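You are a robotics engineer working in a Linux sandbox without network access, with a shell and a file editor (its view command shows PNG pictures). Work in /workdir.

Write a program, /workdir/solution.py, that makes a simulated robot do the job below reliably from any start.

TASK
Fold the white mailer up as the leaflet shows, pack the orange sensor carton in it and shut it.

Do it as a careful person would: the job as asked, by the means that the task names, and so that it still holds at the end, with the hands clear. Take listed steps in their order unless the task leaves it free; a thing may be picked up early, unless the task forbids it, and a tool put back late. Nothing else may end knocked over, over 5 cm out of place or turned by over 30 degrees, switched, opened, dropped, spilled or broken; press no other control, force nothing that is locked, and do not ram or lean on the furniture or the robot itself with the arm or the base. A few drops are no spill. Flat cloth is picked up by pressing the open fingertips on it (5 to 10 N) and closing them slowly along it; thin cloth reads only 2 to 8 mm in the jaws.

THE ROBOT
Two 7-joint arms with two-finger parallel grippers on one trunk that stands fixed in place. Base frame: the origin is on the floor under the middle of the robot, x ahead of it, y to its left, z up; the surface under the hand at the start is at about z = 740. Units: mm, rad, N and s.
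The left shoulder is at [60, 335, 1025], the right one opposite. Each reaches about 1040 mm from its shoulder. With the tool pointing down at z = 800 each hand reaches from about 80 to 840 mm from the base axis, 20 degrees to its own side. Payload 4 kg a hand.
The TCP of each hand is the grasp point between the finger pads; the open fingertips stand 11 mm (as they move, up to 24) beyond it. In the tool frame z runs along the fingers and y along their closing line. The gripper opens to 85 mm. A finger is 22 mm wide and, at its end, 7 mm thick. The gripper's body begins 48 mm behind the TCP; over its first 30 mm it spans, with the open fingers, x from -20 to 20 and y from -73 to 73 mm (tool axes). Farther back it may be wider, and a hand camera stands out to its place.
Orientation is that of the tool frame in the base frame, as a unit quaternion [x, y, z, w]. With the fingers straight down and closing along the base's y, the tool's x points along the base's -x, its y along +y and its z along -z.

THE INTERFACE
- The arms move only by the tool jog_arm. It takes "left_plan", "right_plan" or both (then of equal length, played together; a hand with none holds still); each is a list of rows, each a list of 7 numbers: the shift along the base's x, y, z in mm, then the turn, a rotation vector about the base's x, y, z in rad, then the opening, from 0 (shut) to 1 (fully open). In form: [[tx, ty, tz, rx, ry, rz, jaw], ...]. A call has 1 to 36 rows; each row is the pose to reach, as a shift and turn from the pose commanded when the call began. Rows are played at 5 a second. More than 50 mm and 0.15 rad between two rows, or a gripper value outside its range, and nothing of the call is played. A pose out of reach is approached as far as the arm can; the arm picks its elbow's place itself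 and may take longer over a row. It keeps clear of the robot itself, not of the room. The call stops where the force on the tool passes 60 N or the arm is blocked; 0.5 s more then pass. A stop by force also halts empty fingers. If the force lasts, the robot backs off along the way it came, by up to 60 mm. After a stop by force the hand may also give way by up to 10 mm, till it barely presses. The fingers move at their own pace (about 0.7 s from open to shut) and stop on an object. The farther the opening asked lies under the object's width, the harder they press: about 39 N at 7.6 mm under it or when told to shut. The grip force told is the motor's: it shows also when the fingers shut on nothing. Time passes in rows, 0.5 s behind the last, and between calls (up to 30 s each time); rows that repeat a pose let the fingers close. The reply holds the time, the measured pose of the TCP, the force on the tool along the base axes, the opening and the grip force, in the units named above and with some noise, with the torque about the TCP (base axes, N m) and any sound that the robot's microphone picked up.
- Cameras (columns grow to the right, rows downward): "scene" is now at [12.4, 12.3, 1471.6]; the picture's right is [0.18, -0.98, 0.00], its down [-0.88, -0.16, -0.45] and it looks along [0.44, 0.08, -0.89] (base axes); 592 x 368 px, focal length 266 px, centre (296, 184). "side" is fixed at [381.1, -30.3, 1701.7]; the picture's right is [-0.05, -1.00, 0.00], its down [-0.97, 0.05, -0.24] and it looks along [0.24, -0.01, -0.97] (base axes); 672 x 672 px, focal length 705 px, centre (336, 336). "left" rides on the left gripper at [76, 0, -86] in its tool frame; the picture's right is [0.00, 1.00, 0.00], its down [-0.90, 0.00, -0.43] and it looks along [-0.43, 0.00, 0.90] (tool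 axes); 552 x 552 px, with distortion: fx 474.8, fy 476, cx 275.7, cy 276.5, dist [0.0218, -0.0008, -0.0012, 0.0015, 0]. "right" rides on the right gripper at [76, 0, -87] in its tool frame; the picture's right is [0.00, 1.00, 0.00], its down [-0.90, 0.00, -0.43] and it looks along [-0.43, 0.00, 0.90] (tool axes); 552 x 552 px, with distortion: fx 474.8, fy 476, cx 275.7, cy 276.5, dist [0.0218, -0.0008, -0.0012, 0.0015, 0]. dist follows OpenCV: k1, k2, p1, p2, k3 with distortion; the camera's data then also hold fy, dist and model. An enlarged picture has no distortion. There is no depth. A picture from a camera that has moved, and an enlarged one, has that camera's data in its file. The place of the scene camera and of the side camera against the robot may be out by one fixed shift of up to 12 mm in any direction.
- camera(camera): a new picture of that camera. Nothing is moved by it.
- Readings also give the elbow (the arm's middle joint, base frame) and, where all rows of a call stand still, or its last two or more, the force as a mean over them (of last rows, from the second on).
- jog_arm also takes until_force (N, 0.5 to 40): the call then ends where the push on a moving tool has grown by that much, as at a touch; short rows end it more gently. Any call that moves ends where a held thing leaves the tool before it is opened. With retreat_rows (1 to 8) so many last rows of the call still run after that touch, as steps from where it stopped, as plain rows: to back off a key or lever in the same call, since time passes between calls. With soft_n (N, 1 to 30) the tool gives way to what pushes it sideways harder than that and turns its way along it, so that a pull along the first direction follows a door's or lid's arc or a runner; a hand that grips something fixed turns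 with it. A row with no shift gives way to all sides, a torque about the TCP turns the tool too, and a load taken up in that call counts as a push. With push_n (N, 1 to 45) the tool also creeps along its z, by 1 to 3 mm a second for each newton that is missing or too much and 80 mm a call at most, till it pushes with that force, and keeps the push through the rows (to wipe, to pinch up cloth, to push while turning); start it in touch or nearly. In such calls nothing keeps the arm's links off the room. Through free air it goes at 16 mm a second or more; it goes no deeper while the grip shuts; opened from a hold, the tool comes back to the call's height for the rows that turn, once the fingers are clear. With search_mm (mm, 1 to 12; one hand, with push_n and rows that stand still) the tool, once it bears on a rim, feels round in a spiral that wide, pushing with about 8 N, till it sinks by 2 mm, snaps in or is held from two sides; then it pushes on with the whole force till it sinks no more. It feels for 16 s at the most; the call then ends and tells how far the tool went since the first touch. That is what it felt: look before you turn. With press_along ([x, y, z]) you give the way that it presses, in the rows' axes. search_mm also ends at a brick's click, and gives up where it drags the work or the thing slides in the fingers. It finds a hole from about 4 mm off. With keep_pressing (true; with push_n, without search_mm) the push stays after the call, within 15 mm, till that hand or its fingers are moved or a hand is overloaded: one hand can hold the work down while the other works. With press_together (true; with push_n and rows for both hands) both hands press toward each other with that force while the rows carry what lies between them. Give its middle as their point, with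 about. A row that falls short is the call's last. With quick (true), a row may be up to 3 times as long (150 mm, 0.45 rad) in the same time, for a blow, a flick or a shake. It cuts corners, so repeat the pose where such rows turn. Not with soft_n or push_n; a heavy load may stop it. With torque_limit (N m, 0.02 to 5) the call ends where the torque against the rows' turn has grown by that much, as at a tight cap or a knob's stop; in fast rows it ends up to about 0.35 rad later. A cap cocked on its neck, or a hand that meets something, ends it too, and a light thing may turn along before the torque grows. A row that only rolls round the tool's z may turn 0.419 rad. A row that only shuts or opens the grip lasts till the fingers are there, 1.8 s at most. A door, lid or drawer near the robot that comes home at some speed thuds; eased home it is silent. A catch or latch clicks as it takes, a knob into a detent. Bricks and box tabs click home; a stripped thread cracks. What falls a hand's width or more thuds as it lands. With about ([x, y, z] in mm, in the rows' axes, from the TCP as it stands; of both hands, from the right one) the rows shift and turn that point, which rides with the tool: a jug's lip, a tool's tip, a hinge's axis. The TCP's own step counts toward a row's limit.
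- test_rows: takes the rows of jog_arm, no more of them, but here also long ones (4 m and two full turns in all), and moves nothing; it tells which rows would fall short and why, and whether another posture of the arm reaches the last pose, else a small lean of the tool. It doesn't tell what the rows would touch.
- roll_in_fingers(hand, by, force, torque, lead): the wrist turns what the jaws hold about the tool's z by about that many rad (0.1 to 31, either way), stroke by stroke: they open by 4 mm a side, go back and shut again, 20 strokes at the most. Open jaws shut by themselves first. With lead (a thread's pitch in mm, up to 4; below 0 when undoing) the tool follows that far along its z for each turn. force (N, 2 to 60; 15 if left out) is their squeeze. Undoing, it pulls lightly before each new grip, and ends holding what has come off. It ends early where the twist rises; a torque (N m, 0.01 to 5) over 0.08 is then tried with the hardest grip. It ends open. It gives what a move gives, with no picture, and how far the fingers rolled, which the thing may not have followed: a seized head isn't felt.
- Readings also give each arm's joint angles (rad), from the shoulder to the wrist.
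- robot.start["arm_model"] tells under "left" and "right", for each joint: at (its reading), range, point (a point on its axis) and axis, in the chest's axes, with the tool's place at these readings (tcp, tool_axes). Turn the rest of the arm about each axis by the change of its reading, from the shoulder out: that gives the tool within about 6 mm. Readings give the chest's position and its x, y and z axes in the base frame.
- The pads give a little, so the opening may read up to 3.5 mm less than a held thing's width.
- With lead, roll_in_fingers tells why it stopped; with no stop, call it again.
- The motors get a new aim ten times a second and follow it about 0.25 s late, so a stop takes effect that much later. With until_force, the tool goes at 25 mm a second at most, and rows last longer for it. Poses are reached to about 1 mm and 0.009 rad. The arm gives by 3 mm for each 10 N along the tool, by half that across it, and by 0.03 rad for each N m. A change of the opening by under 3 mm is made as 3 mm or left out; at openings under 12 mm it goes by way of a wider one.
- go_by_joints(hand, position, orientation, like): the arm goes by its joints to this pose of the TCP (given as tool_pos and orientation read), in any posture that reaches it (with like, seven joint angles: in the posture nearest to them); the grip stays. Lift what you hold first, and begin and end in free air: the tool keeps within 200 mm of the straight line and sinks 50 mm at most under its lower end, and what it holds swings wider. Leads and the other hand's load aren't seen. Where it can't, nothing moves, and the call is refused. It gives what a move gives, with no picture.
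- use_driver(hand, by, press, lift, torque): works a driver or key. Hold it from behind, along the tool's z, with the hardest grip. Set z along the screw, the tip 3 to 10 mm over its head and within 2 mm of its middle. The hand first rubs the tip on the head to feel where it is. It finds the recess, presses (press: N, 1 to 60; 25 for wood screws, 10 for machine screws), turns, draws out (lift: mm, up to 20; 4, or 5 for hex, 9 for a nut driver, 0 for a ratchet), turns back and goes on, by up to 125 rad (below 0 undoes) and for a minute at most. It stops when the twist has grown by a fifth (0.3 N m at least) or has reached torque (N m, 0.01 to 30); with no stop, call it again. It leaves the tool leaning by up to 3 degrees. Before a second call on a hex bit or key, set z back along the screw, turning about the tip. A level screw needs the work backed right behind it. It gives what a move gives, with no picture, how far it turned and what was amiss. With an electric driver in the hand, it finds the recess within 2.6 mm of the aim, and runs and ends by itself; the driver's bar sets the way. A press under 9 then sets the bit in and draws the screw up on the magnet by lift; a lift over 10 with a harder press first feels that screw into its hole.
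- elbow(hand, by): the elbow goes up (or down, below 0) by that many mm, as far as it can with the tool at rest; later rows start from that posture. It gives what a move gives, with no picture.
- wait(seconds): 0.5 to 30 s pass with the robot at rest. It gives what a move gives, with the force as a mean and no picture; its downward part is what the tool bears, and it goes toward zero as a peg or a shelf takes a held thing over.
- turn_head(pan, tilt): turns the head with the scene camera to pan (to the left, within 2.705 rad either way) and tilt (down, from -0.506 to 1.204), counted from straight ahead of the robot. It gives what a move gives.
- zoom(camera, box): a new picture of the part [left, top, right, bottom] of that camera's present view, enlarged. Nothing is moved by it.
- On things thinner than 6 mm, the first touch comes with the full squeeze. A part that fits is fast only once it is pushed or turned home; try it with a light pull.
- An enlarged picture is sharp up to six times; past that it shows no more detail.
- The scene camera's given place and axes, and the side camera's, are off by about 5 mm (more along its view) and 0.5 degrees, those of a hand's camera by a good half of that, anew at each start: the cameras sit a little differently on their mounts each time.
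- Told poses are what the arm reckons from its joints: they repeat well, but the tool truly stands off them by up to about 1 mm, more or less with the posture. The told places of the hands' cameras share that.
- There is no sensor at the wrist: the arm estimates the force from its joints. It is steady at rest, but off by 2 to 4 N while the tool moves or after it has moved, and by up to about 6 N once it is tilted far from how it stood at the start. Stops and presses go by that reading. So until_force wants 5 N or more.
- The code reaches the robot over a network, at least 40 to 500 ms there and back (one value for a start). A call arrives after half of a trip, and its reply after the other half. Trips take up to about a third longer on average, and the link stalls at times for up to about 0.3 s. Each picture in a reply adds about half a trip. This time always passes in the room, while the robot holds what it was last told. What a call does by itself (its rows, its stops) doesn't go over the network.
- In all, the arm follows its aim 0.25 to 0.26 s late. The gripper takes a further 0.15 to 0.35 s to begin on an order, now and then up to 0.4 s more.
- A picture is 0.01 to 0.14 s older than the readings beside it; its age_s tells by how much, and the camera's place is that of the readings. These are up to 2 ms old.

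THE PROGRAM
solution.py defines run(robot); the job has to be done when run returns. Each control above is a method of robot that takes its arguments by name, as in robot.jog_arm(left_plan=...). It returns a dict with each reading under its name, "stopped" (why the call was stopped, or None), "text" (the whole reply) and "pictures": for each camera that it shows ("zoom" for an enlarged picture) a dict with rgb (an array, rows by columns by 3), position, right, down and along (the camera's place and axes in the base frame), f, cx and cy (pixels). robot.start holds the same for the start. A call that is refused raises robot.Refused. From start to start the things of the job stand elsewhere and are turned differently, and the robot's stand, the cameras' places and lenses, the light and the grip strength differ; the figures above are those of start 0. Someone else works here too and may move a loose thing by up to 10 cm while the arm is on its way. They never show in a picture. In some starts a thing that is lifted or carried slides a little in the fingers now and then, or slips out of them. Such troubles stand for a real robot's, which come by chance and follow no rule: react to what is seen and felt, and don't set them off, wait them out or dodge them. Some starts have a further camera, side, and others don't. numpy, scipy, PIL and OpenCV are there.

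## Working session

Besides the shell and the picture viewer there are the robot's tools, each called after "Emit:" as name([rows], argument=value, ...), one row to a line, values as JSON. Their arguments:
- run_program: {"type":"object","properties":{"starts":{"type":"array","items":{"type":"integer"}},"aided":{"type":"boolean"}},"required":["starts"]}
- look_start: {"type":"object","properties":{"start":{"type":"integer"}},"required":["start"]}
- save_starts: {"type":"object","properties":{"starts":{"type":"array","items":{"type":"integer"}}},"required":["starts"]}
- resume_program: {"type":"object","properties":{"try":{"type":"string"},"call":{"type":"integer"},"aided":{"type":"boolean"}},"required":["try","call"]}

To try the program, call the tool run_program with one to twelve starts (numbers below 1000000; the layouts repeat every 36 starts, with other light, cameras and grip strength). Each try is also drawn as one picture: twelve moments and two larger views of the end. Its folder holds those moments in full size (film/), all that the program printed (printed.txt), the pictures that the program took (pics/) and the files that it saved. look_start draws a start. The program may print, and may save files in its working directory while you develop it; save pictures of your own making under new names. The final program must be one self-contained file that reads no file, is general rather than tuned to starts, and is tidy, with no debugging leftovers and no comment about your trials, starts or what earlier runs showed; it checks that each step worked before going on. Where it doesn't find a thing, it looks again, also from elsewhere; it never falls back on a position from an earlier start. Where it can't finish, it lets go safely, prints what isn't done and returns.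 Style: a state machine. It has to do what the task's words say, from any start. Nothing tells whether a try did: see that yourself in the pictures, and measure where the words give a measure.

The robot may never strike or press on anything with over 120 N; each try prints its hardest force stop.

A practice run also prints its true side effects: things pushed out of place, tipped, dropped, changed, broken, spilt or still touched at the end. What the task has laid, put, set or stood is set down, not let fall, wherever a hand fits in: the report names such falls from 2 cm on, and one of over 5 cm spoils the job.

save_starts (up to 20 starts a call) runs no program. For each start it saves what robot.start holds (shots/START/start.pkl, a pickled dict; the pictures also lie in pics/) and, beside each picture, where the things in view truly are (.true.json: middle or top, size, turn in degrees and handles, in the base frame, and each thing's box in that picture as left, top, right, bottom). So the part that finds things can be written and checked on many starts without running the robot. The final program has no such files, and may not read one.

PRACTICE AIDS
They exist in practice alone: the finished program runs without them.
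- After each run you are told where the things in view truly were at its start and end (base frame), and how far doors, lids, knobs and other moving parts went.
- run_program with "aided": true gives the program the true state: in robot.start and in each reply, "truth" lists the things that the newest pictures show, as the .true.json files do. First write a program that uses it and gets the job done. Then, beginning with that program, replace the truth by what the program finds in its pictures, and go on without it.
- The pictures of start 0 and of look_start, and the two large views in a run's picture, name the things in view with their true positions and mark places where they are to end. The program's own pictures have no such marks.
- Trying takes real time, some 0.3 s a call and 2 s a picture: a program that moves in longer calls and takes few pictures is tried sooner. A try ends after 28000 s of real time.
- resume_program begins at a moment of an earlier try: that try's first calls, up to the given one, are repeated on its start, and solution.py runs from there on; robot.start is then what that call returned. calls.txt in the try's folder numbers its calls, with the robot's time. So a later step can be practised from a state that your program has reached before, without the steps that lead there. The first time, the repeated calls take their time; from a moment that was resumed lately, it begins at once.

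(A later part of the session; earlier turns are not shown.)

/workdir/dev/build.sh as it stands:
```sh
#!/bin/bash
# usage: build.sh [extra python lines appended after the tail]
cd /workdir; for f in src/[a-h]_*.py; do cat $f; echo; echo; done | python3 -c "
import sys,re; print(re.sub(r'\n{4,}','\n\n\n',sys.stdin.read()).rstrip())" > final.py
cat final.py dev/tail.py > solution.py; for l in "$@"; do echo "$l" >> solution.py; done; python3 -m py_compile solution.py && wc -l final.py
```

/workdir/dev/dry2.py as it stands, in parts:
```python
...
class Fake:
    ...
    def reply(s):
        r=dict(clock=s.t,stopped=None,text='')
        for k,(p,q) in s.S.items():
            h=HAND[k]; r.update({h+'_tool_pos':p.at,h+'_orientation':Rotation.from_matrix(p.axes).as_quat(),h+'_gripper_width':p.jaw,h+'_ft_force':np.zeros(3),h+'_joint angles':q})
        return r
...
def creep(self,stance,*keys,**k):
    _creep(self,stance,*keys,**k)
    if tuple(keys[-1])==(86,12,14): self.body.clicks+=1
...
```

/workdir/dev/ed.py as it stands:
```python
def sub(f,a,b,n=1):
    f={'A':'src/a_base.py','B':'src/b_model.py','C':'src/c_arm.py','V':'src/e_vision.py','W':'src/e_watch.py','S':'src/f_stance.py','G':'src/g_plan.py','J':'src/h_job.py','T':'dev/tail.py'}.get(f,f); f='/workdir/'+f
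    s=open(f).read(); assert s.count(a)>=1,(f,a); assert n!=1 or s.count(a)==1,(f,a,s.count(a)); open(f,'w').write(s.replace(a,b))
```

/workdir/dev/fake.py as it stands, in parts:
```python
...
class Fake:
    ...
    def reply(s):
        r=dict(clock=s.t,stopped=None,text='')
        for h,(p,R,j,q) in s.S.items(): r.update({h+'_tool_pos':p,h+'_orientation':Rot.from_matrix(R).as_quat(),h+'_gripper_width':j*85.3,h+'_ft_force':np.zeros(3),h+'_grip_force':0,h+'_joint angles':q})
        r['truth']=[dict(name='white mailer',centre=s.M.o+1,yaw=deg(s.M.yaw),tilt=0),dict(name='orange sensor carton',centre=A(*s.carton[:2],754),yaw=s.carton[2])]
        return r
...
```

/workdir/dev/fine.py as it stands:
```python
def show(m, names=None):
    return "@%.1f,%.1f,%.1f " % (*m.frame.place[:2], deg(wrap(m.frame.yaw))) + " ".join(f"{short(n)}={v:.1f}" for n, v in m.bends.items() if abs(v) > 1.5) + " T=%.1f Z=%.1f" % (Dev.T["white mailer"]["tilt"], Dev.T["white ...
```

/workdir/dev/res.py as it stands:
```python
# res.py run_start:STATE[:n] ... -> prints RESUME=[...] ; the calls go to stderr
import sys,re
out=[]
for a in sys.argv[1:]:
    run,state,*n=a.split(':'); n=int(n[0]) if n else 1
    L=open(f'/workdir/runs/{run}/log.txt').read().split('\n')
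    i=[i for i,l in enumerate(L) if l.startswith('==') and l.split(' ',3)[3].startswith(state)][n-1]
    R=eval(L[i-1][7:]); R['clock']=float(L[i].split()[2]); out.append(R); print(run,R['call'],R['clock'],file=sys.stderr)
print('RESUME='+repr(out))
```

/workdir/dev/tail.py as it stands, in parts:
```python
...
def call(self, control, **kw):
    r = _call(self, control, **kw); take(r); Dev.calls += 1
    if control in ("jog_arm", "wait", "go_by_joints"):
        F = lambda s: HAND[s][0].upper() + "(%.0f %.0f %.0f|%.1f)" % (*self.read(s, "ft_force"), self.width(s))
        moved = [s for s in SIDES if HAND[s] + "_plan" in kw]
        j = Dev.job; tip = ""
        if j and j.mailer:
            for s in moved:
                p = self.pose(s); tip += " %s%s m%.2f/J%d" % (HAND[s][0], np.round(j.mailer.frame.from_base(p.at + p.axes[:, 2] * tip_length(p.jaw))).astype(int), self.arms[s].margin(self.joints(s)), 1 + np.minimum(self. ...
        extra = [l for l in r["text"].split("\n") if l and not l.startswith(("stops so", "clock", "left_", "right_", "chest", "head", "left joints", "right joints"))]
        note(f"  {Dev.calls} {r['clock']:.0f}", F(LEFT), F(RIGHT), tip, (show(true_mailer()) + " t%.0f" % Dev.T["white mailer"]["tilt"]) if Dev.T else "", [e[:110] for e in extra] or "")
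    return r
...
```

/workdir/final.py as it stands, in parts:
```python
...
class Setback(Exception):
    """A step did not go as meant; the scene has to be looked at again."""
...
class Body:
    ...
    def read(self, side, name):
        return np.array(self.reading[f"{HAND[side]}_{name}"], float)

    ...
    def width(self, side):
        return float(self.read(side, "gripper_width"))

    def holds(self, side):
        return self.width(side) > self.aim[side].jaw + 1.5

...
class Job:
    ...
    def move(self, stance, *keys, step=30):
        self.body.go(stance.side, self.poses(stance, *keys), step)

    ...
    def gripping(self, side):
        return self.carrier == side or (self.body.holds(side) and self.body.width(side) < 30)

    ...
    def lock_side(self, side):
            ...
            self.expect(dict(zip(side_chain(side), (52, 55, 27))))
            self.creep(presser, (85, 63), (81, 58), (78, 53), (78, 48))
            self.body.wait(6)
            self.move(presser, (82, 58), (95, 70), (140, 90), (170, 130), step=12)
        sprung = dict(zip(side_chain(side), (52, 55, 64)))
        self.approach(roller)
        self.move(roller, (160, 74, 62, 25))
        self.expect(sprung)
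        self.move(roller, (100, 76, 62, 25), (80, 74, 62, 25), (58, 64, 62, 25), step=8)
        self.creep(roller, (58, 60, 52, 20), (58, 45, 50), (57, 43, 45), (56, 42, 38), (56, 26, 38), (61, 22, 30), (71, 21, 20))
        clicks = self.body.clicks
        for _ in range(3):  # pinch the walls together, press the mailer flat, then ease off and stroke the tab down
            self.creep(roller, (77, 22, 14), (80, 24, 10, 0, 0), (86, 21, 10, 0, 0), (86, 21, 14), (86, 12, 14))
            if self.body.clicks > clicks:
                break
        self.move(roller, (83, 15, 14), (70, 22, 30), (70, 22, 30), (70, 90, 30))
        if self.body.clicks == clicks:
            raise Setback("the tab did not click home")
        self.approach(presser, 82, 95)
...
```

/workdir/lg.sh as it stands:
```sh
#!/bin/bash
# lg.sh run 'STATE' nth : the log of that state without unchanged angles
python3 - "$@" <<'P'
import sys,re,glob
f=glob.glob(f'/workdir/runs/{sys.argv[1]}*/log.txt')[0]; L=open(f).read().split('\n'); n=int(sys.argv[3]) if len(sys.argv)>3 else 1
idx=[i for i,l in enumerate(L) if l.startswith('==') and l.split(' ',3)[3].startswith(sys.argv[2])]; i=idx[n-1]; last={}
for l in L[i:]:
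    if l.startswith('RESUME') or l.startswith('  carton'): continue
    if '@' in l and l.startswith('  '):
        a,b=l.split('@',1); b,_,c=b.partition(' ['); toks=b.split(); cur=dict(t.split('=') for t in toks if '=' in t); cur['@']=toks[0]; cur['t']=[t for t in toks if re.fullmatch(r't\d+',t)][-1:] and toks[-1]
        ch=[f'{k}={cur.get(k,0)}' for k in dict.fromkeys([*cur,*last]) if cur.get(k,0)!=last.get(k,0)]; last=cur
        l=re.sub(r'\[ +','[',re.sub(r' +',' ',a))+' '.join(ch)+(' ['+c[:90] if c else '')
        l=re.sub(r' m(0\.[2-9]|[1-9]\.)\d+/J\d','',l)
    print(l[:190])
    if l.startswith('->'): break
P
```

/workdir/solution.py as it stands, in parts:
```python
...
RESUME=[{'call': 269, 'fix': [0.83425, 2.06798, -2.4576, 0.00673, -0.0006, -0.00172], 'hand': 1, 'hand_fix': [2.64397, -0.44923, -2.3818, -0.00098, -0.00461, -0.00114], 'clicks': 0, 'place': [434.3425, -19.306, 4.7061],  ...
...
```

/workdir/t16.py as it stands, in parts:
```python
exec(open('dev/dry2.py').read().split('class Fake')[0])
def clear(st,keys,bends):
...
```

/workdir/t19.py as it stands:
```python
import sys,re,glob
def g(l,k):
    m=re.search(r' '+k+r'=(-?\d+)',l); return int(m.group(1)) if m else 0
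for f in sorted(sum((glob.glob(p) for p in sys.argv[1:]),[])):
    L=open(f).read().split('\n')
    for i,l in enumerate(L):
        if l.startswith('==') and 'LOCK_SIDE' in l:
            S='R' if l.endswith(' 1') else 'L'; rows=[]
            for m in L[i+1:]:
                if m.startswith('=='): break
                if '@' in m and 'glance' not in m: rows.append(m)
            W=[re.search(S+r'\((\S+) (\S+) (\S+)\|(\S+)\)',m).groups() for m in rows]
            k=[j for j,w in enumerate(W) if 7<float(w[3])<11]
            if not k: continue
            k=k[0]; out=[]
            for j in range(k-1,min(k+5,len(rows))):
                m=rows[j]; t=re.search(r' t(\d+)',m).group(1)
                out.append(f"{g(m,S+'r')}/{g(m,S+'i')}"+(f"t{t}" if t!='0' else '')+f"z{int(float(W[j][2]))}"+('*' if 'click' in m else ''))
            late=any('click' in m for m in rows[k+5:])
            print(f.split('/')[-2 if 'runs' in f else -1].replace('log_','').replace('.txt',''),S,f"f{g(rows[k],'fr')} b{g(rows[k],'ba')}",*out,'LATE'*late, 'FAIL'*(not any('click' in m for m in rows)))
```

View /workdir/runs/069_start165/film.png

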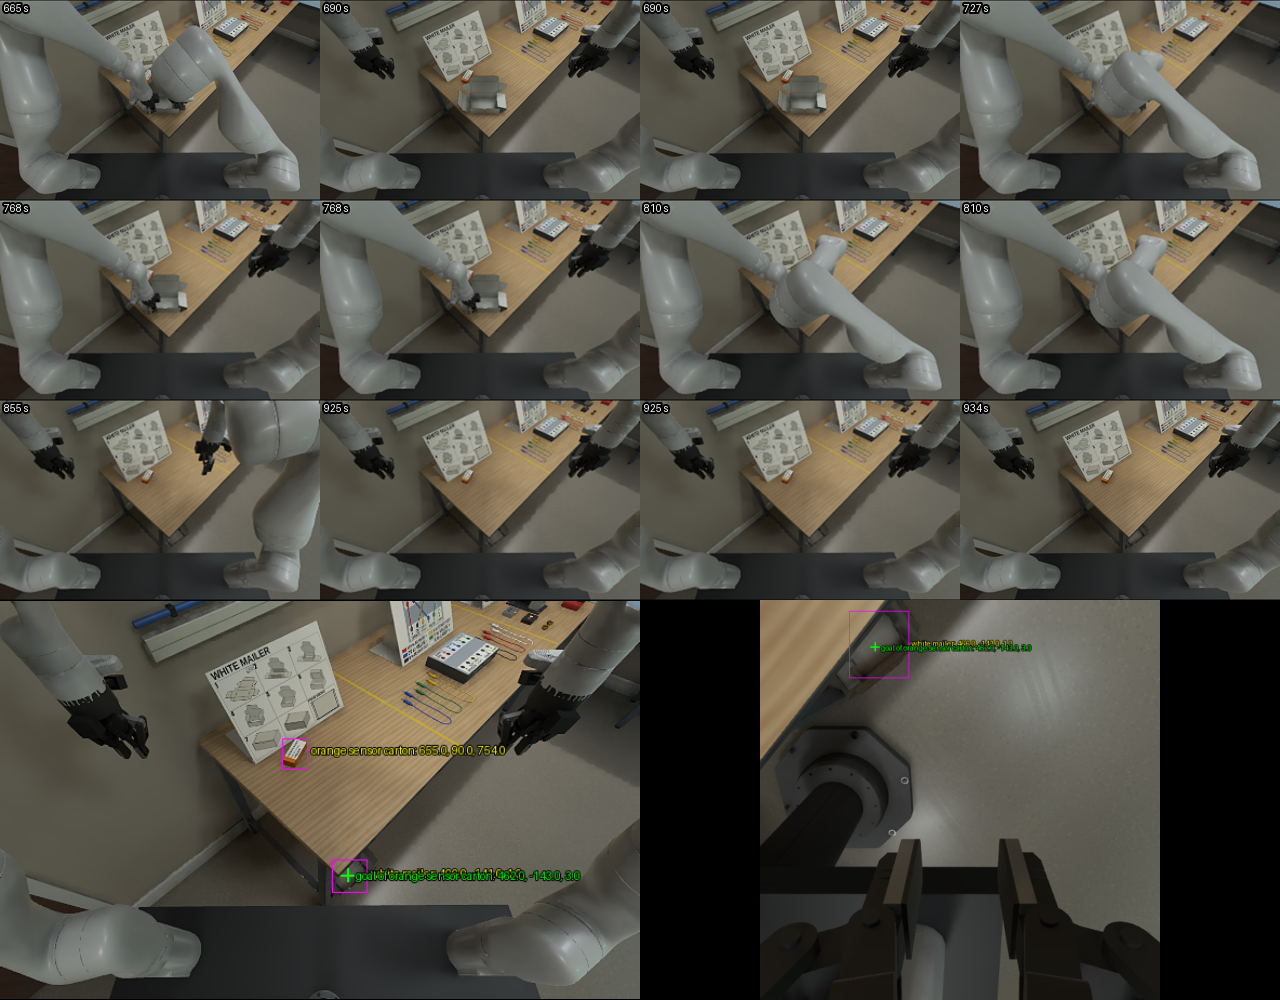

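```bash
cd /workdir; python3 - <<'E'
exec(open('dev/ed.py').read())
sub('J','''        self.move(roller, (100, 76, 62, 25), (80, 74, 62, 25), (58, 64, 62, 25), step=8)
        self.creep(roller, (58, 60, 52, 20), (58, 45, 50), (57, 43, 45), (56, 42, 38), (56, 26, 38), (61, 22, 30), (71, 21, 20))
''','''        self.move(roller, (100, 76, 62, 25), (84, 64, 62, 25), step=8)
        self.creep(roller, (72, 60, 46, 25), (62, 56, 46, 20), (58, 45, 46), (56, 42, 38), (56, 26, 38))
        if self.body.width(side) > 44:
            raise Setback("the fingers caught the inner wall by its edge")
        self.creep(roller, (61, 22, 30), (71, 21, 20))
''')
sub('J','''        return self.carrier == side or (self.body.holds(side) and self.body.width(side) < 30)''','''        return self.carrier == side or self.body.holds(side)''')
sub('C','''        return self.width(side) > self.aim[side].jaw + 1.5''','''        return self.width(side) > self.aim[side].jaw + 1.5 and self.read(side, "grip_force") > 5''')
sub('T','''"(%.0f %.0f %.0f|%.1f)" % (*self.read(s, "ft_force"), self.width(s))''','''"(%.0f %.0f %.0f|%.1f g%.0f)" % (*self.read(s, "ft_force"), self.width(s), self.read(s, "grip_force"))''')
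sub('dev/dry2.py',"h+'_ft_force':np.zeros(3),","h+'_ft_force':np.zeros(3),h+'_grip_force':0,")
E
grep -n "holds(\|gripping" src/*.py; grep -n "|" t19.py lg.sh | head; R=$(python3 dev/res.py "065_start165:LOCK_SIDE 1" "065_start165:LOCK_SIDE 1:2" "069_start165:LOCK_SIDE 1:2" "065_start163:SHUT"); dev/build.sh "$R" "$(cat dev/fine.py)" 'STOP="LOCK_SIDE -1"' 'MOST_TRIES=2'
```

```text
src/c_arm.py:133:    def holds(self, side):
src/h_job.py:179:    def gripping(self, side):
src/h_job.py:180:        return self.carrier == side or self.body.holds(side)
src/h_job.py:187:        if self.gripping(side):
src/h_job.py:196:        for side in filter(self.gripping, SIDES):
src/h_job.py:273:        if self.carrier is not None and body.holds(self.carrier):
src/h_job.py:278:            if self.planner and (self.gripping(side) or self.room()(hand_balls(body.pose(side))) < 12):
t19.py:12:            W=[re.search(S+r'\((\S+) (\S+) (\S+)\|(\S+)\)',m).groups() for m in rows]
lg.sh:13:        l=re.sub(r' m(0\.[2-9]|[1-9]\.)\d+/J\d','',l)
1925 final.py065_start165 269 614.0
065_start165 305 688.0
069_start165 346 755.0
065_start163 388 849.0
```

Emit:
resume_program(try="runs/065_start165", call=305, aided=true)

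```text
start 165: the program ran to its end; ended at 745 s after 32 calls; force stops 0; side effects: none; picture: runs/070_start165/film.png
truly, at the start (base frame, mm): white mailer middle [607.0, -163.0, 741.0], turned -79.0 degrees; orange sensor carton middle [477.0, 64.0, 754.0], turned -38.0 degrees; white mailer inside top [611.0, -162.0, 743.0], turned -79.0 degrees; white mailer right front ear middle [551.0, -283.0, 741.0], turned to -0.0 degrees (shut 90.0, open 0.0); white mailer right wall top middle [635.0, -307.0, 741.0], turned to -0.0 degrees (shut 90.0, open 0.0); white mailer right inner wall middle [641.0, -337.0, 741.0], turned to -0.0 degrees (shut 90.0, open 0.0); white mailer right outer wall middle [629.0, -277.0, 741.0], turned to -0.0 degrees (shut 90.0, open 0.0); white mailer front wall middle [529.0, -178.0, 741.0], turned to 0.0 degrees (shut 90.0, open 0.0); white mailer right back ear middle [703.0, -253.0, 741.0], turned to 0.0 degrees (shut 90.0, open 0.0); white mailer back wall middle [684.0, -148.0, 741.0], turned to -0.0 degrees (shut 90.0, open 0.0); white mailer left front ear middle [510.0, -73.0, 741.0], turned to -0.0 degrees (shut 90.0, open 0.0); white mailer left inner wall middle [573.0, 11.0, 741.0], turned to -0.0 degrees (shut 90.0, open 0.0); white mailer right lid wing middle [779.0, -228.0, 741.0], turned to 0.0 degrees (shut 90.0, open 0.0); white mailer left wall top middle [578.0, -19.0, 741.0], turned to -0.0 degrees (shut 90.0, open 0.0); white mailer left outer wall middle [584.0, -49.0, 741.0], turned to -0.0 degrees (shut 90.0, open 0.0); white mailer lid middle [760.0, -133.0, 741.0], turned to -0.0 degrees (shut 90.0, open 0.0)
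truly, at the end (base frame, mm): white mailer middle [439.0, -22.0, 741.0], turned -90.0 degrees; orange sensor carton middle [655.0, 90.0, 754.0], turned -23.0 degrees; white mailer inside top [443.0, -22.0, 743.0], turned -90.0 degrees; white mailer right lid wing middle [490.0, -119.0, 847.0], turned to 0.3 degrees (shut 90.0, open 0.0); white mailer left inner wall middle [440.0, 116.0, 813.0], turned to 24.3 degrees (shut 90.0, open 0.0); white mailer right wall top middle [438.0, -107.0, 796.0], turned to 92.7 degrees (shut 90.0, open 0.0); white mailer left lid wing middle [491.0, 75.0, 847.0], turned to 0.4 degrees (shut 90.0, open 0.0); white mailer left wall top middle [440.0, 106.0, 785.0], turned to 1.3 degrees (shut 90.0, open 0.0); white mailer right outer wall middle [438.0, -110.0, 769.0], turned to 89.5 degrees (shut 90.0, open 0.0); white mailer tuck flap middle [489.0, -22.0, 920.0], turned to 4.4 degrees (shut 90.0, open 0.0); white mailer right inner wall middle [438.0, -103.0, 769.0], turned to 86.5 degrees (shut 90.0, open 0.0); white mailer right back ear middle [467.0, -107.0, 768.0], turned to 89.4 degrees (shut 90.0, open 0.0); white mailer left outer wall middle [440.0, 85.0, 762.0], turned to 47.9 degrees (shut 90.0, open 0.0); white mailer lid middle [491.0, -22.0, 846.0], turned to -0.3 degrees (shut 90.0, open 0.0); white mailer left front ear middle [410.0, 63.0, 768.0], turned to 90.5 degrees (shut 90.0, open 0.0); white mailer left back ear middle [469.0, 63.0, 768.0], turned to 90.7 degrees (shut 90.0, open 0.0)
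truly, parts that move: white mailer right front ear turns from 90 (shut) to 0 (open) degrees: -0 at the start, -0 to 90.1 on the way, 89.4 at the end; white mailer right wall top turns from 90 (shut) to 0 (open) degrees: -0 at the start, -0 to 92.7 on the way, 92.7 at the end; white mailer right inner wall turns from 90 (shut) to 0 (open) degrees: -0 at the start, -0 to 109.6 on the way, 86.5 at the end; white mailer right outer wall turns from 90 (shut) to 0 (open) degrees: -0 at the start, -0 to 90.4 on the way, 89.5 at the end; white mailer front wall turns from 90 (shut) to 0 (open) degrees: 0 at the start, 0 to 89.9 on the way, 88.7 at the end; white mailer right back ear turns from 90 (shut) to 0 (open) degrees: 0 at the start, 0 to 104.4 on the way, 89.4 at the end; white mailer back wall turns from 90 (shut) to 0 (open) degrees: -0 at the start, -0 to 90.6 on the way, 90.2 at the end; white mailer left front ear turns from 90 (shut) to 0 (open) degrees: -0 at the start, -0 to 90.6 on the way, 90.5 at the end
t=743 LOCK_SIDE -1 {} @439.0,-22.0,-90.0 fr=88.7 ba=90.2 tu=4.4 Lfe=90.5 Lbe=90.7 Lo=47.9 Li=24.3 Rfe=89.4 Rbe=89.4 Ro=89.5 Rr=92.7 Ri=86.5 T=0.0 Z=741.0
```

```bash
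cd /workdir; cat > ll.sh <<'E'
#!/bin/bash
grep -v RESUME runs/$1/log.txt | sed 's/@[-0-9.,]* //; s/L[fb]e=[0-9.]* //g; s/R[fb]e=[0-9.]* //g; s/ m[0-9.]*\/J[0-9]//; s/tu=[0-9.]* //; s/ Z=.*t[0-9]* / /' | cut -c1-${2:-170}
E
chmod +x ll.sh; ./ll.sh 070_start165 | head -34
```

```text
== 307 690 LOCK_SIDE 1
  308 695 L(0 -2 1|30.7 g0) R(1 -1 -0|30.1 g0)  l[-54 -54 110] fr=89.4 ba=88.2 Lo=48.0 Li=24.3 Ro=52.1 Rr=46.3 Ri=63.7 T=0.0 
  glance err 0.7,0.4,0.6 {Rr:(55,46)} share 0.85 views 1 cpu 0.1
  310 698 L(1 -1 -0|2.9 g18) R(1 -0 -0|30.1 g0)  l[-56 -53  32] fr=88.6 ba=88.0 Lo=48.0 Li=24.3 Ro=52.1 Rr=46.3 Ri=63.6 T=0.0 
  311 700 L(-4 4 24|3.2 g19) R(1 -0 -0|30.1 g0)  l[-56 -52  32] fr=89.2 ba=87.9 Lo=48.0 Li=24.3 Ro=52.1 Rr=46.3 Ri=63.6 T=0.0 
  glance err 0.6,1.3,-0.2 {Rr:(54,46)} share 0.84 views 1 cpu 0.1
  313 705 L(-3 3 23|2.9 g18) R(1 -1 1|62.1 g0)  r[204 -13 135] fr=89.0 ba=87.9 Lo=48.0 Li=24.3 Ro=52.1 Rr=46.3 Ri=63.6 T=0.0 
  314 706 L(-3 3 23|2.9 g18) R(0 -2 1|62.1 g0)  r[188 -12 121] fr=89.0 ba=87.9 Lo=48.0 Li=24.3 Ro=52.1 Rr=46.3 Ri=63.6 T=0.0 
  315 708 L(-3 3 22|2.9 g19) R(0 -0 1|62.1 g0)  r[189 -12  61] fr=88.9 ba=87.9 Lo=48.0 Li=24.3 Ro=52.1 Rr=46.3 Ri=63.6 T=0.0 
  316 710 L(-3 2 22|2.9 g19) R(1 -0 -0|62.1 g0)  r[112 -12  51] fr=88.9 ba=87.9 Lo=48.0 Li=24.3 Ro=52.2 Rr=46.7 Ri=63.6 T=0.0 
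  317 712 L(-3 3 23|2.9 g19) R(2 -2 -1|46.1 g1)  r[ 93 -11  50] fr=88.9 ba=87.9 Lo=48.0 Li=24.3 Ro=60.4 Rr=53.1 Ri=63.7 T=0.0 
  318 713 L(-3 3 23|2.9 g18) R(2 -2 -0|46.1 g0)  r[ 84 -12  48] fr=88.9 ba=87.9 Lo=48.0 Li=24.3 Ro=69.1 Rr=53.1 Ri=63.6 T=0.0 
  319 715 L(-3 2 21|2.9 g18) R(-0 -1 4|46.4 g1)  r[ 80 -12  48] fr=88.8 ba=87.9 Lo=48.0 Li=24.3 Ro=76.7 Rr=45.7 Ri=74.8 T=0.0 
  320 716 L(-3 2 22|2.9 g18) R(0 -1 -1|36.0 g0)  r[ 75 -12  42] fr=88.9 ba=90.6 Lo=48.0 Li=24.3 Ro=87.3 Rr=54.5 Ri=71.4 T=0.0 
  321 718 L(-2 2 21|2.9 g18) R(0 -0 -0|38.4 g0)  r[ 75 -12  26] fr=88.8 ba=90.3 Lo=48.0 Li=24.3 Ro=85.8 Rr=65.1 Ri=76.5 T=0.0 
  322 719 L(-3 2 21|2.9 g19) R(2 -2 1|30.7 g1)  r[ 77 -12  23] fr=88.7 ba=90.3 Lo=48.0 Li=24.3 Ro=88.1 Rr=67.9 Ri=81.5 T=0.0 
  323 720 L(-2 2 21|2.9 g18) R(1 -2 -1|19.2 g2)  r[ 81 -12  22] fr=88.7 ba=90.3 Lo=48.0 Li=24.3 Ro=89.2 Rr=73.2 Ri=91.1 T=0.0 
  324 721 L(-2 2 21|2.9 g19) R(1 0 -2|14.4 g2)  r[ 84 -12  22] fr=89.2 ba=90.3 Lo=48.0 Li=24.3 Ro=89.2 Rr=74.0 Ri=98.1 T=1.0 
  325 722 L(-2 2 21|3.2 g19) R(1 -4 -3|9.1 g12)  r[ 86 -11  23] fr=89.9 ba=90.2 Lo=48.0 Li=24.3 Ro=90.0 Rr=70.5 Ri=109.6 T=1.0 
  326 724 L(-2 1 21|3.2 g18) R(1 5 1|9.1 g12)  r[ 86 -11  23] fr=89.9 ba=90.2 Lo=48.0 Li=24.3 Ro=90.0 Rr=70.5 Ri=109.6 T=1.0 
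  327 725 L(-2 1 21|3.2 g18) R(2 4 1|14.7 g3)  r[ 89 -11  23] fr=89.7 ba=90.2 Lo=48.0 Li=24.3 Ro=89.8 Rr=73.7 Ri=106.5 T=1.0 
  328 726 L(-2 1 20|2.9 g18) R(2 3 3|14.7 g2)  r[ 89 -11  15] fr=88.6 ba=90.2 Lo=48.0 Li=24.3 Ro=89.6 Rr=82.4 Ri=98.1 T=0.0 ['heard: click']
  329 728 L(-2 1 22|2.9 g18) R(1 -0 -1|29.6 g0)  r[ 85 -12  91] fr=89.1 ba=90.2 Lo=48.0 Li=24.3 Ro=89.5 Rr=81.9 Ri=97.3 T=1.0 
  330 732 L(-1 0 22|2.9 g18) R(0 -1 -1|0.0 g18)  r[ 82 -10  95] fr=89.1 ba=90.2 Lo=48.0 Li=24.3 Ro=89.5 Rr=81.9 Ri=97.3 T=1.0 
  331 733 L(-1 1 20|2.9 g18) R(0 -0 -0|0.0 g18)  r[ 83 -10  63] fr=89.1 ba=90.2 Lo=48.0 Li=24.3 Ro=89.5 Rr=81.9 Ri=97.3 T=1.0 
  332 734 L(-1 0 20|2.9 g18) R(-2 -1 22|0.0 g13)  r[82 -9 57] fr=88.6 ba=90.2 Lo=48.0 Li=24.3 Ro=90.4 Rr=92.6 Ri=86.6 T=0.0 
  333 736 L(-2 1 22|2.9 g18) R(-1 -1 -0|0.0 g18)  r[ 83 -10 109] fr=88.7 ba=90.2 Lo=48.0 Li=24.3 Ro=89.5 Rr=92.7 Ri=86.5 T=0.0 
== 333 736 WITHDRAW
  334 739 L(2 -0 -0|28.0 g0) R(-1 -1 0|0.0 g18)  l[-75 -55 115] fr=88.7 ba=90.2 Lo=47.9 Li=24.3 Ro=89.5 Rr=92.7 Ri=86.5 T=0.0 
  335 743 L(1 -0 -0|30.7 g0) R(1 -0 -0|30.1 g0)  l[-420  -20  276] r[379 -17 277] m0.75/J6 fr=88.7 ba=90.2 Lo=47.9 Li=24.3 Ro=89.5 Rr=92.7 Ri=86.5 T=0.0 
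== 335 743 INSPECT
  mailer err 0.1,1.1,-0.3 {} share 0.93,0.93 views 1 cpu 0.7
->  LOCK_SIDE 1 fr=87.7 ba=91.4 li=-2.5 Lo=46.5 Lr=3.4 Li=23.9 Ro=89.5 Rr=92.0 Ri=87.0 T=0.0 Z=741.0 
```

Emit:
resume_program(try="runs/069_start165", call=346, aided=true)

```text
start 165: the program ran to its end; ended at 889 s after 77 calls; force stops 0; side effects: none; picture: runs/071_start165/film.png
truly, at the start (base frame, mm): white mailer middle [607.0, -163.0, 741.0], turned -79.0 degrees; orange sensor carton middle [477.0, 64.0, 754.0], turned -38.0 degrees; white mailer inside top [611.0, -162.0, 743.0], turned -79.0 degrees; white mailer right front ear middle [551.0, -283.0, 741.0], turned to -0.0 degrees (shut 90.0, open 0.0); white mailer right wall top middle [635.0, -307.0, 741.0], turned to -0.0 degrees (shut 90.0, open 0.0); white mailer right inner wall middle [641.0, -337.0, 741.0], turned to -0.0 degrees (shut 90.0, open 0.0); white mailer right outer wall middle [629.0, -277.0, 741.0], turned to -0.0 degrees (shut 90.0, open 0.0); white mailer front wall middle [529.0, -178.0, 741.0], turned to 0.0 degrees (shut 90.0, open 0.0); white mailer right back ear middle [703.0, -253.0, 741.0], turned to 0.0 degrees (shut 90.0, open 0.0); white mailer back wall middle [684.0, -148.0, 741.0], turned to -0.0 degrees (shut 90.0, open 0.0); white mailer left front ear middle [510.0, -73.0, 741.0], turned to -0.0 degrees (shut 90.0, open 0.0); white mailer left inner wall middle [573.0, 11.0, 741.0], turned to -0.0 degrees (shut 90.0, open 0.0); white mailer right lid wing middle [779.0, -228.0, 741.0], turned to 0.0 degrees (shut 90.0, open 0.0); white mailer left wall top middle [578.0, -19.0, 741.0], turned to -0.0 degrees (shut 90.0, open 0.0); white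 mailer left outer wall middle [584.0, -49.0, 741.0], turned to -0.0 degrees (shut 90.0, open 0.0); white mailer lid middle [760.0, -133.0, 741.0], turned to -0.0 degrees (shut 90.0, open 0.0)
truly, at the end (base frame, mm): white mailer middle [447.0, -27.0, 741.0], turned -90.0 degrees; orange sensor carton middle [655.0, 90.0, 754.0], turned -23.0 degrees; white mailer inside top [451.0, -27.0, 743.0], turned -90.0 degrees; white mailer right lid wing middle [503.0, -124.0, 847.0], turned to -0.5 degrees (shut 90.0, open 0.0); white mailer right wall top middle [448.0, -150.0, 788.0], turned to 27.7 degrees (shut 90.0, open 0.0); white mailer right inner wall middle [448.0, -126.0, 802.0], turned to 78.3 degrees (shut 90.0, open 0.0); white mailer left inner wall middle [446.0, 111.0, 813.0], turned to 24.1 degrees (shut 90.0, open 0.0); white mailer right outer wall middle [448.0, -133.0, 763.0], turned to 52.1 degrees (shut 90.0, open 0.0); white mailer left lid wing middle [502.0, 70.0, 847.0], turned to 0.4 degrees (shut 90.0, open 0.0); white mailer left wall top middle [446.0, 100.0, 785.0], turned to 1.1 degrees (shut 90.0, open 0.0); white mailer right back ear middle [478.0, -112.0, 768.0], turned to 88.7 degrees (shut 90.0, open 0.0); white mailer tuck flap middle [504.0, -27.0, 920.0], turned to 4.3 degrees (shut 90.0, open 0.0); white mailer left outer wall middle [447.0, 80.0, 762.0], turned to 47.6 degrees (shut 90.0, open 0.0); white mailer lid middle [503.0, -27.0, 846.0], turned to -0.9 degrees (shut 90.0, open 0.0); white mailer left front ear middle [417.0, 57.0, 769.0], turned to 90.4 degrees (shut 90.0, open 0.0); white mailer left back ear middle [477.0, 58.0, 768.0], turned to 90.5 degrees (shut 90.0, open 0.0)
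truly, parts that move: white mailer right front ear turns from 90 (shut) to 0 (open) degrees: -0 at the start, -0 to 90.1 on the way, 88.8 at the end; white mailer right wall top turns from 90 (shut) to 0 (open) degrees: -0 at the start, -0.1 to 60.9 on the way, 27.7 at the end; white mailer right inner wall turns from 90 (shut) to 0 (open) degrees: -0 at the start, -0 to 133.4 on the way, 78.3 at the end; white mailer right outer wall turns from 90 (shut) to 0 (open) degrees: -0 at the start, -0 to 90.6 on the way, 52.1 at the end; white mailer front wall turns from 90 (shut) to 0 (open) degrees: 0 at the start, 0 to 91.7 on the way, 87.5 at the end; white mailer right back ear turns from 90 (shut) to 0 (open) degrees: 0 at the start, 0 to 113.7 on the way, 88.7 at the end; white mailer back wall turns from 90 (shut) to 0 (open) degrees: -0 at the start, -0 to 91.2 on the way, 88.9 at the end; white mailer left front ear turns from 90 (shut) to 0 (open) degrees: -0 at the start, -0 to 90.6 on the way, 90.4 at the end
Setback while trying to roll a side wall over into its slot: the tab did not click home
Setback while trying to roll a side wall over into its slot: the tab did not click home
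Not done: roll a side wall over into its slot; pack the carton; bend the wings and the tuck flap; shut the lid
t=887 LOCK_SIDE 1 {'LOCK_SIDE(1,)': 3} @447.0,-27.0,-90.0 fr=87.5 ba=88.9 tu=4.3 Lfe=90.4 Lbe=90.5 Lo=47.6 Li=24.1 Rfe=88.8 Rbe=88.7 Ro=52.1 Rr=27.7 Ri=78.3 T=0.0 Z=741.0
```

```bash
cd /workdir; ./ll.sh 071_start165 | sed 's/L([^)]*) //; s/Lo=[0-9.]* Li=[0-9.]* //' | sed -n 8,36p
```

```text
  355 775 R(1 -1 -1|62.4 g0)  r[189 -12 121] fr=88.9 ba=88.2 Ro=52.0 Rr=27.6 Ri=78.2 T=0.0 
  356 776 R(0 -1 0|62.4 g0)  r[188 -11  62] fr=88.8 ba=88.2 Ro=52.0 Rr=27.6 Ri=78.2 T=0.0 
  357 779 R(2 -2 -0|62.4 g0)  r[111 -12  51] fr=88.7 ba=88.2 Ro=53.7 Rr=29.5 Ri=81.0 T=0.0 
  358 781 R(1 -1 -1|46.4 g0)  r[ 92 -12  52] fr=88.7 ba=88.2 Ro=60.9 Rr=30.4 Ri=83.1 T=0.0 
  359 782 R(-0 -1 -1|46.4 g0)  r[ 83 -12  49] fr=88.7 ba=88.2 Ro=69.9 Rr=30.8 Ri=83.6 T=0.0 
  360 784 R(1 -2 2|46.4 g0)  r[ 80 -12  47] fr=88.5 ba=88.2 Ro=76.5 Rr=30.9 Ri=92.2 T=0.0 
  361 786 R(1 -2 -0|37.6 g0)  r[ 75 -12  43] fr=88.6 ba=88.2 Ro=86.5 Rr=33.5 Ri=91.4 T=0.0 
  362 787 R(0 -1 -0|38.1 g0)  r[ 75 -11  27] fr=88.5 ba=88.2 Ro=86.2 Rr=42.2 Ri=99.5 T=0.0 
  363 788 R(0 -4 2|28.8 g2)  r[ 76 -12  23] fr=88.4 ba=88.2 Ro=90.4 Rr=43.9 Ri=106.4 T=0.0 
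  364 790 R(-0 -3 1|19.5 g2)  r[ 81 -12  22] fr=88.3 ba=88.2 Ro=89.9 Rr=47.8 Ri=115.2 T=0.0 
  365 790 R(-0 -3 -1|14.4 g2)  r[ 83 -12  22] fr=88.9 ba=88.2 Ro=90.1 Rr=49.1 Ri=121.3 T=1.0 
  366 792 R(1 -3 -5|9.1 g18)  r[ 86 -12  23] fr=89.2 ba=88.2 Ro=90.6 Rr=56.3 Ri=122.8 T=1.0 
  367 793 R(2 4 -1|9.1 g17)  r[ 86 -12  23] fr=89.3 ba=88.3 Ro=90.5 Rr=58.6 Ri=120.9 T=1.0 
  368 795 R(2 2 -1|15.2 g2)  r[ 90 -12  23] fr=89.3 ba=88.3 Ro=90.5 Rr=59.7 Ri=119.8 T=1.0 
  369 796 R(0 2 1|14.7 g2)  r[ 90 -11  15] fr=88.9 ba=88.3 Ro=90.5 Rr=60.5 Ri=119.0 T=1.0 
  370 797 R(1 -2 -3|15.2 g1)  r[ 84 -12  22] fr=89.4 ba=88.2 Ro=89.8 Rr=53.8 Ri=116.4 T=1.0 
  371 799 R(2 -5 -4|9.1 g21)  r[ 87 -12  24] fr=90.9 ba=88.2 Ro=90.5 Rr=57.8 Ri=121.5 T=3.0 
  372 800 R(2 4 2|9.1 g21)  r[ 87 -12  23] fr=90.9 ba=88.2 Ro=90.5 Rr=58.7 Ri=120.8 T=3.0 
  373 802 R(1 2 0|14.7 g2)  r[ 90 -12  22] fr=90.9 ba=88.2 Ro=90.5 Rr=59.8 Ri=119.7 T=3.0 
  374 803 R(-0 3 2|15.2 g2)  r[ 90 -12  14] fr=90.6 ba=88.2 Ro=90.5 Rr=60.5 Ri=119.0 T=2.0 
  375 804 R(-0 -2 -4|15.2 g2)  r[ 84 -12  22] fr=91.6 ba=88.1 Ro=89.9 Rr=53.8 Ri=116.6 T=4.0 
  376 806 R(0 -4 -2|9.1 g20)  r[ 86 -11  23] fr=91.6 ba=88.1 Ro=90.5 Rr=57.4 Ri=122.0 T=4.0 
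  377 807 R(1 4 1|9.1 g20)  r[ 87 -11  23] fr=91.6 ba=88.1 Ro=90.5 Rr=58.4 Ri=121.0 T=4.0 
  378 809 R(1 3 -0|15.2 g2)  r[ 90 -11  22] fr=91.6 ba=88.1 Ro=90.5 Rr=59.7 Ri=119.8 T=3.0 
  379 810 R(0 3 2|15.2 g2)  r[ 90 -11  14] fr=91.4 ba=88.1 Ro=90.5 Rr=60.2 Ri=119.3 T=3.0 
  380 812 R(2 -0 -2|30.1 g0)  r[ 85 -12  91] fr=88.0 ba=88.1 Ro=52.1 Rr=27.7 Ri=78.3 T=0.0 
SETBACK the tab did not click home
== 380 812 WITHDRAW
  381 813 R(1 -0 -1|30.1 g0)  r[ 84 -13 188] fr=88.0 ba=87.4 Ro=52.1 Rr=27.7 Ri=78.3 T=0.0 
```

```bash
cd /workdir; python3 - <<'E'
exec(open('dev/ed.py').read())
sub('C','''self.read(side, "grip_force") > 5''','''self.read(side, "grip_force") > 3''')
s=open('t19.py').read(); s=s.replace(r"\|(\S+)\)", r"\|(\S+)[^)]*\)"); open('t19.py','w').write(s)
E
(python3 dev/dry2.py coarse $(seq 0 2 35) > o1.txt 2>&1 &  python3 dev/dry2.py coarse $(seq 1 2 35) > o2.txt 2>&1; wait) ; grep -h "LOCK\|SETB\|GIVE\|Error\|SHUT" o1.txt o2.txt | cut -c1-150 | sort -k2 | head -40; grep -c end o1.txt o2.txt
```

```text
655 LOCK_SIDE(-1,) balls:-14.9
652 LOCK_SIDE(-1,) balls:-15.0
657 LOCK_SIDE(-1,) balls:-15.0
664 LOCK_SIDE(-1,) balls:-15.0
654 LOCK_SIDE(-1,) balls:-15.1
658 LOCK_SIDE(-1,) balls:-15.1
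653 LOCK_SIDE(-1,) balls:-15.2
676 LOCK_SIDE(-1,) balls:-3.9
677 LOCK_SIDE(-1,) balls:-4.6
732 LOCK_SIDE(-1,) balls:-57.9
605 LOCK_SIDE(1,) balls:-49.2
617 LOCK_SIDE(1,) balls:-51.9
o1.txt:18
o2.txt:18
```

```bash
cd /workdir; awk '/^---/{l=$2} /LOCK|stations/{if ($0 ~ /LOCK/) {print l, $0; f=1} else if (f) {print "   ",$0; f=0}}' o1.txt o2.txt | cut -c1-140; dev/build.sh
```

```text
6 653 LOCK_SIDE(-1,) balls:-15.2
    stations [array([415.  ,  20.  ,  -1.57]), array([415.  ,  20.  ,  -1.57])]
24 664 LOCK_SIDE(-1,) balls:-15.0
    stations [array([415.  ,  20.  ,  -1.57]), array([415.  ,  20.  ,  -1.57])]
26 657 LOCK_SIDE(-1,) balls:-15.0
    stations [array([415.  ,  20.  ,  -1.57]), array([415.  ,  20.  ,  -1.57])]
34 658 LOCK_SIDE(-1,) balls:-15.1
    stations [array([415.  ,  20.  ,  -1.57]), array([415.  ,  20.  ,  -1.57])]
1 652 LOCK_SIDE(-1,) balls:-15.0
    stations [array([415.  ,  20.  ,  -1.57]), array([415.  ,  20.  ,  -1.57])]
5 617 LOCK_SIDE(1,) balls:-51.9
    stations [array([385.  , -20.  ,  -2.09]), array([430.  , -20.  ,  -1.57])]
9 676 LOCK_SIDE(-1,) balls:-3.9
    stations [array([430.  ,  80.  ,  -1.83]), array([475.  ,  20.  ,  -1.43])]
13 655 LOCK_SIDE(-1,) balls:-14.9
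    stations [array([415.  ,  20.  ,  -1.57]), array([415.  ,  20.  ,  -1.57])]
19 732 LOCK_SIDE(-1,) balls:-57.9
    stations [array([415.  ,  20.  ,  -1.57]), array([415.  ,  60.  ,  -1.43])]
25 677 LOCK_SIDE(-1,) balls:-4.6
    stations [array([430.  ,   0.  ,  -1.83]), array([430.  ,   0.  ,  -1.57])]
27 605 LOCK_SIDE(1,) balls:-49.2
    stations [array([415.  , -20.  ,  -1.57]), array([415.  , -20.  ,  -1.57])]
29 654 LOCK_SIDE(-1,) balls:-15.1
    stations [array([415.  ,  20.  ,  -1.57]), array([415.  ,  20.  ,  -1.57])]
1925 final.py
```

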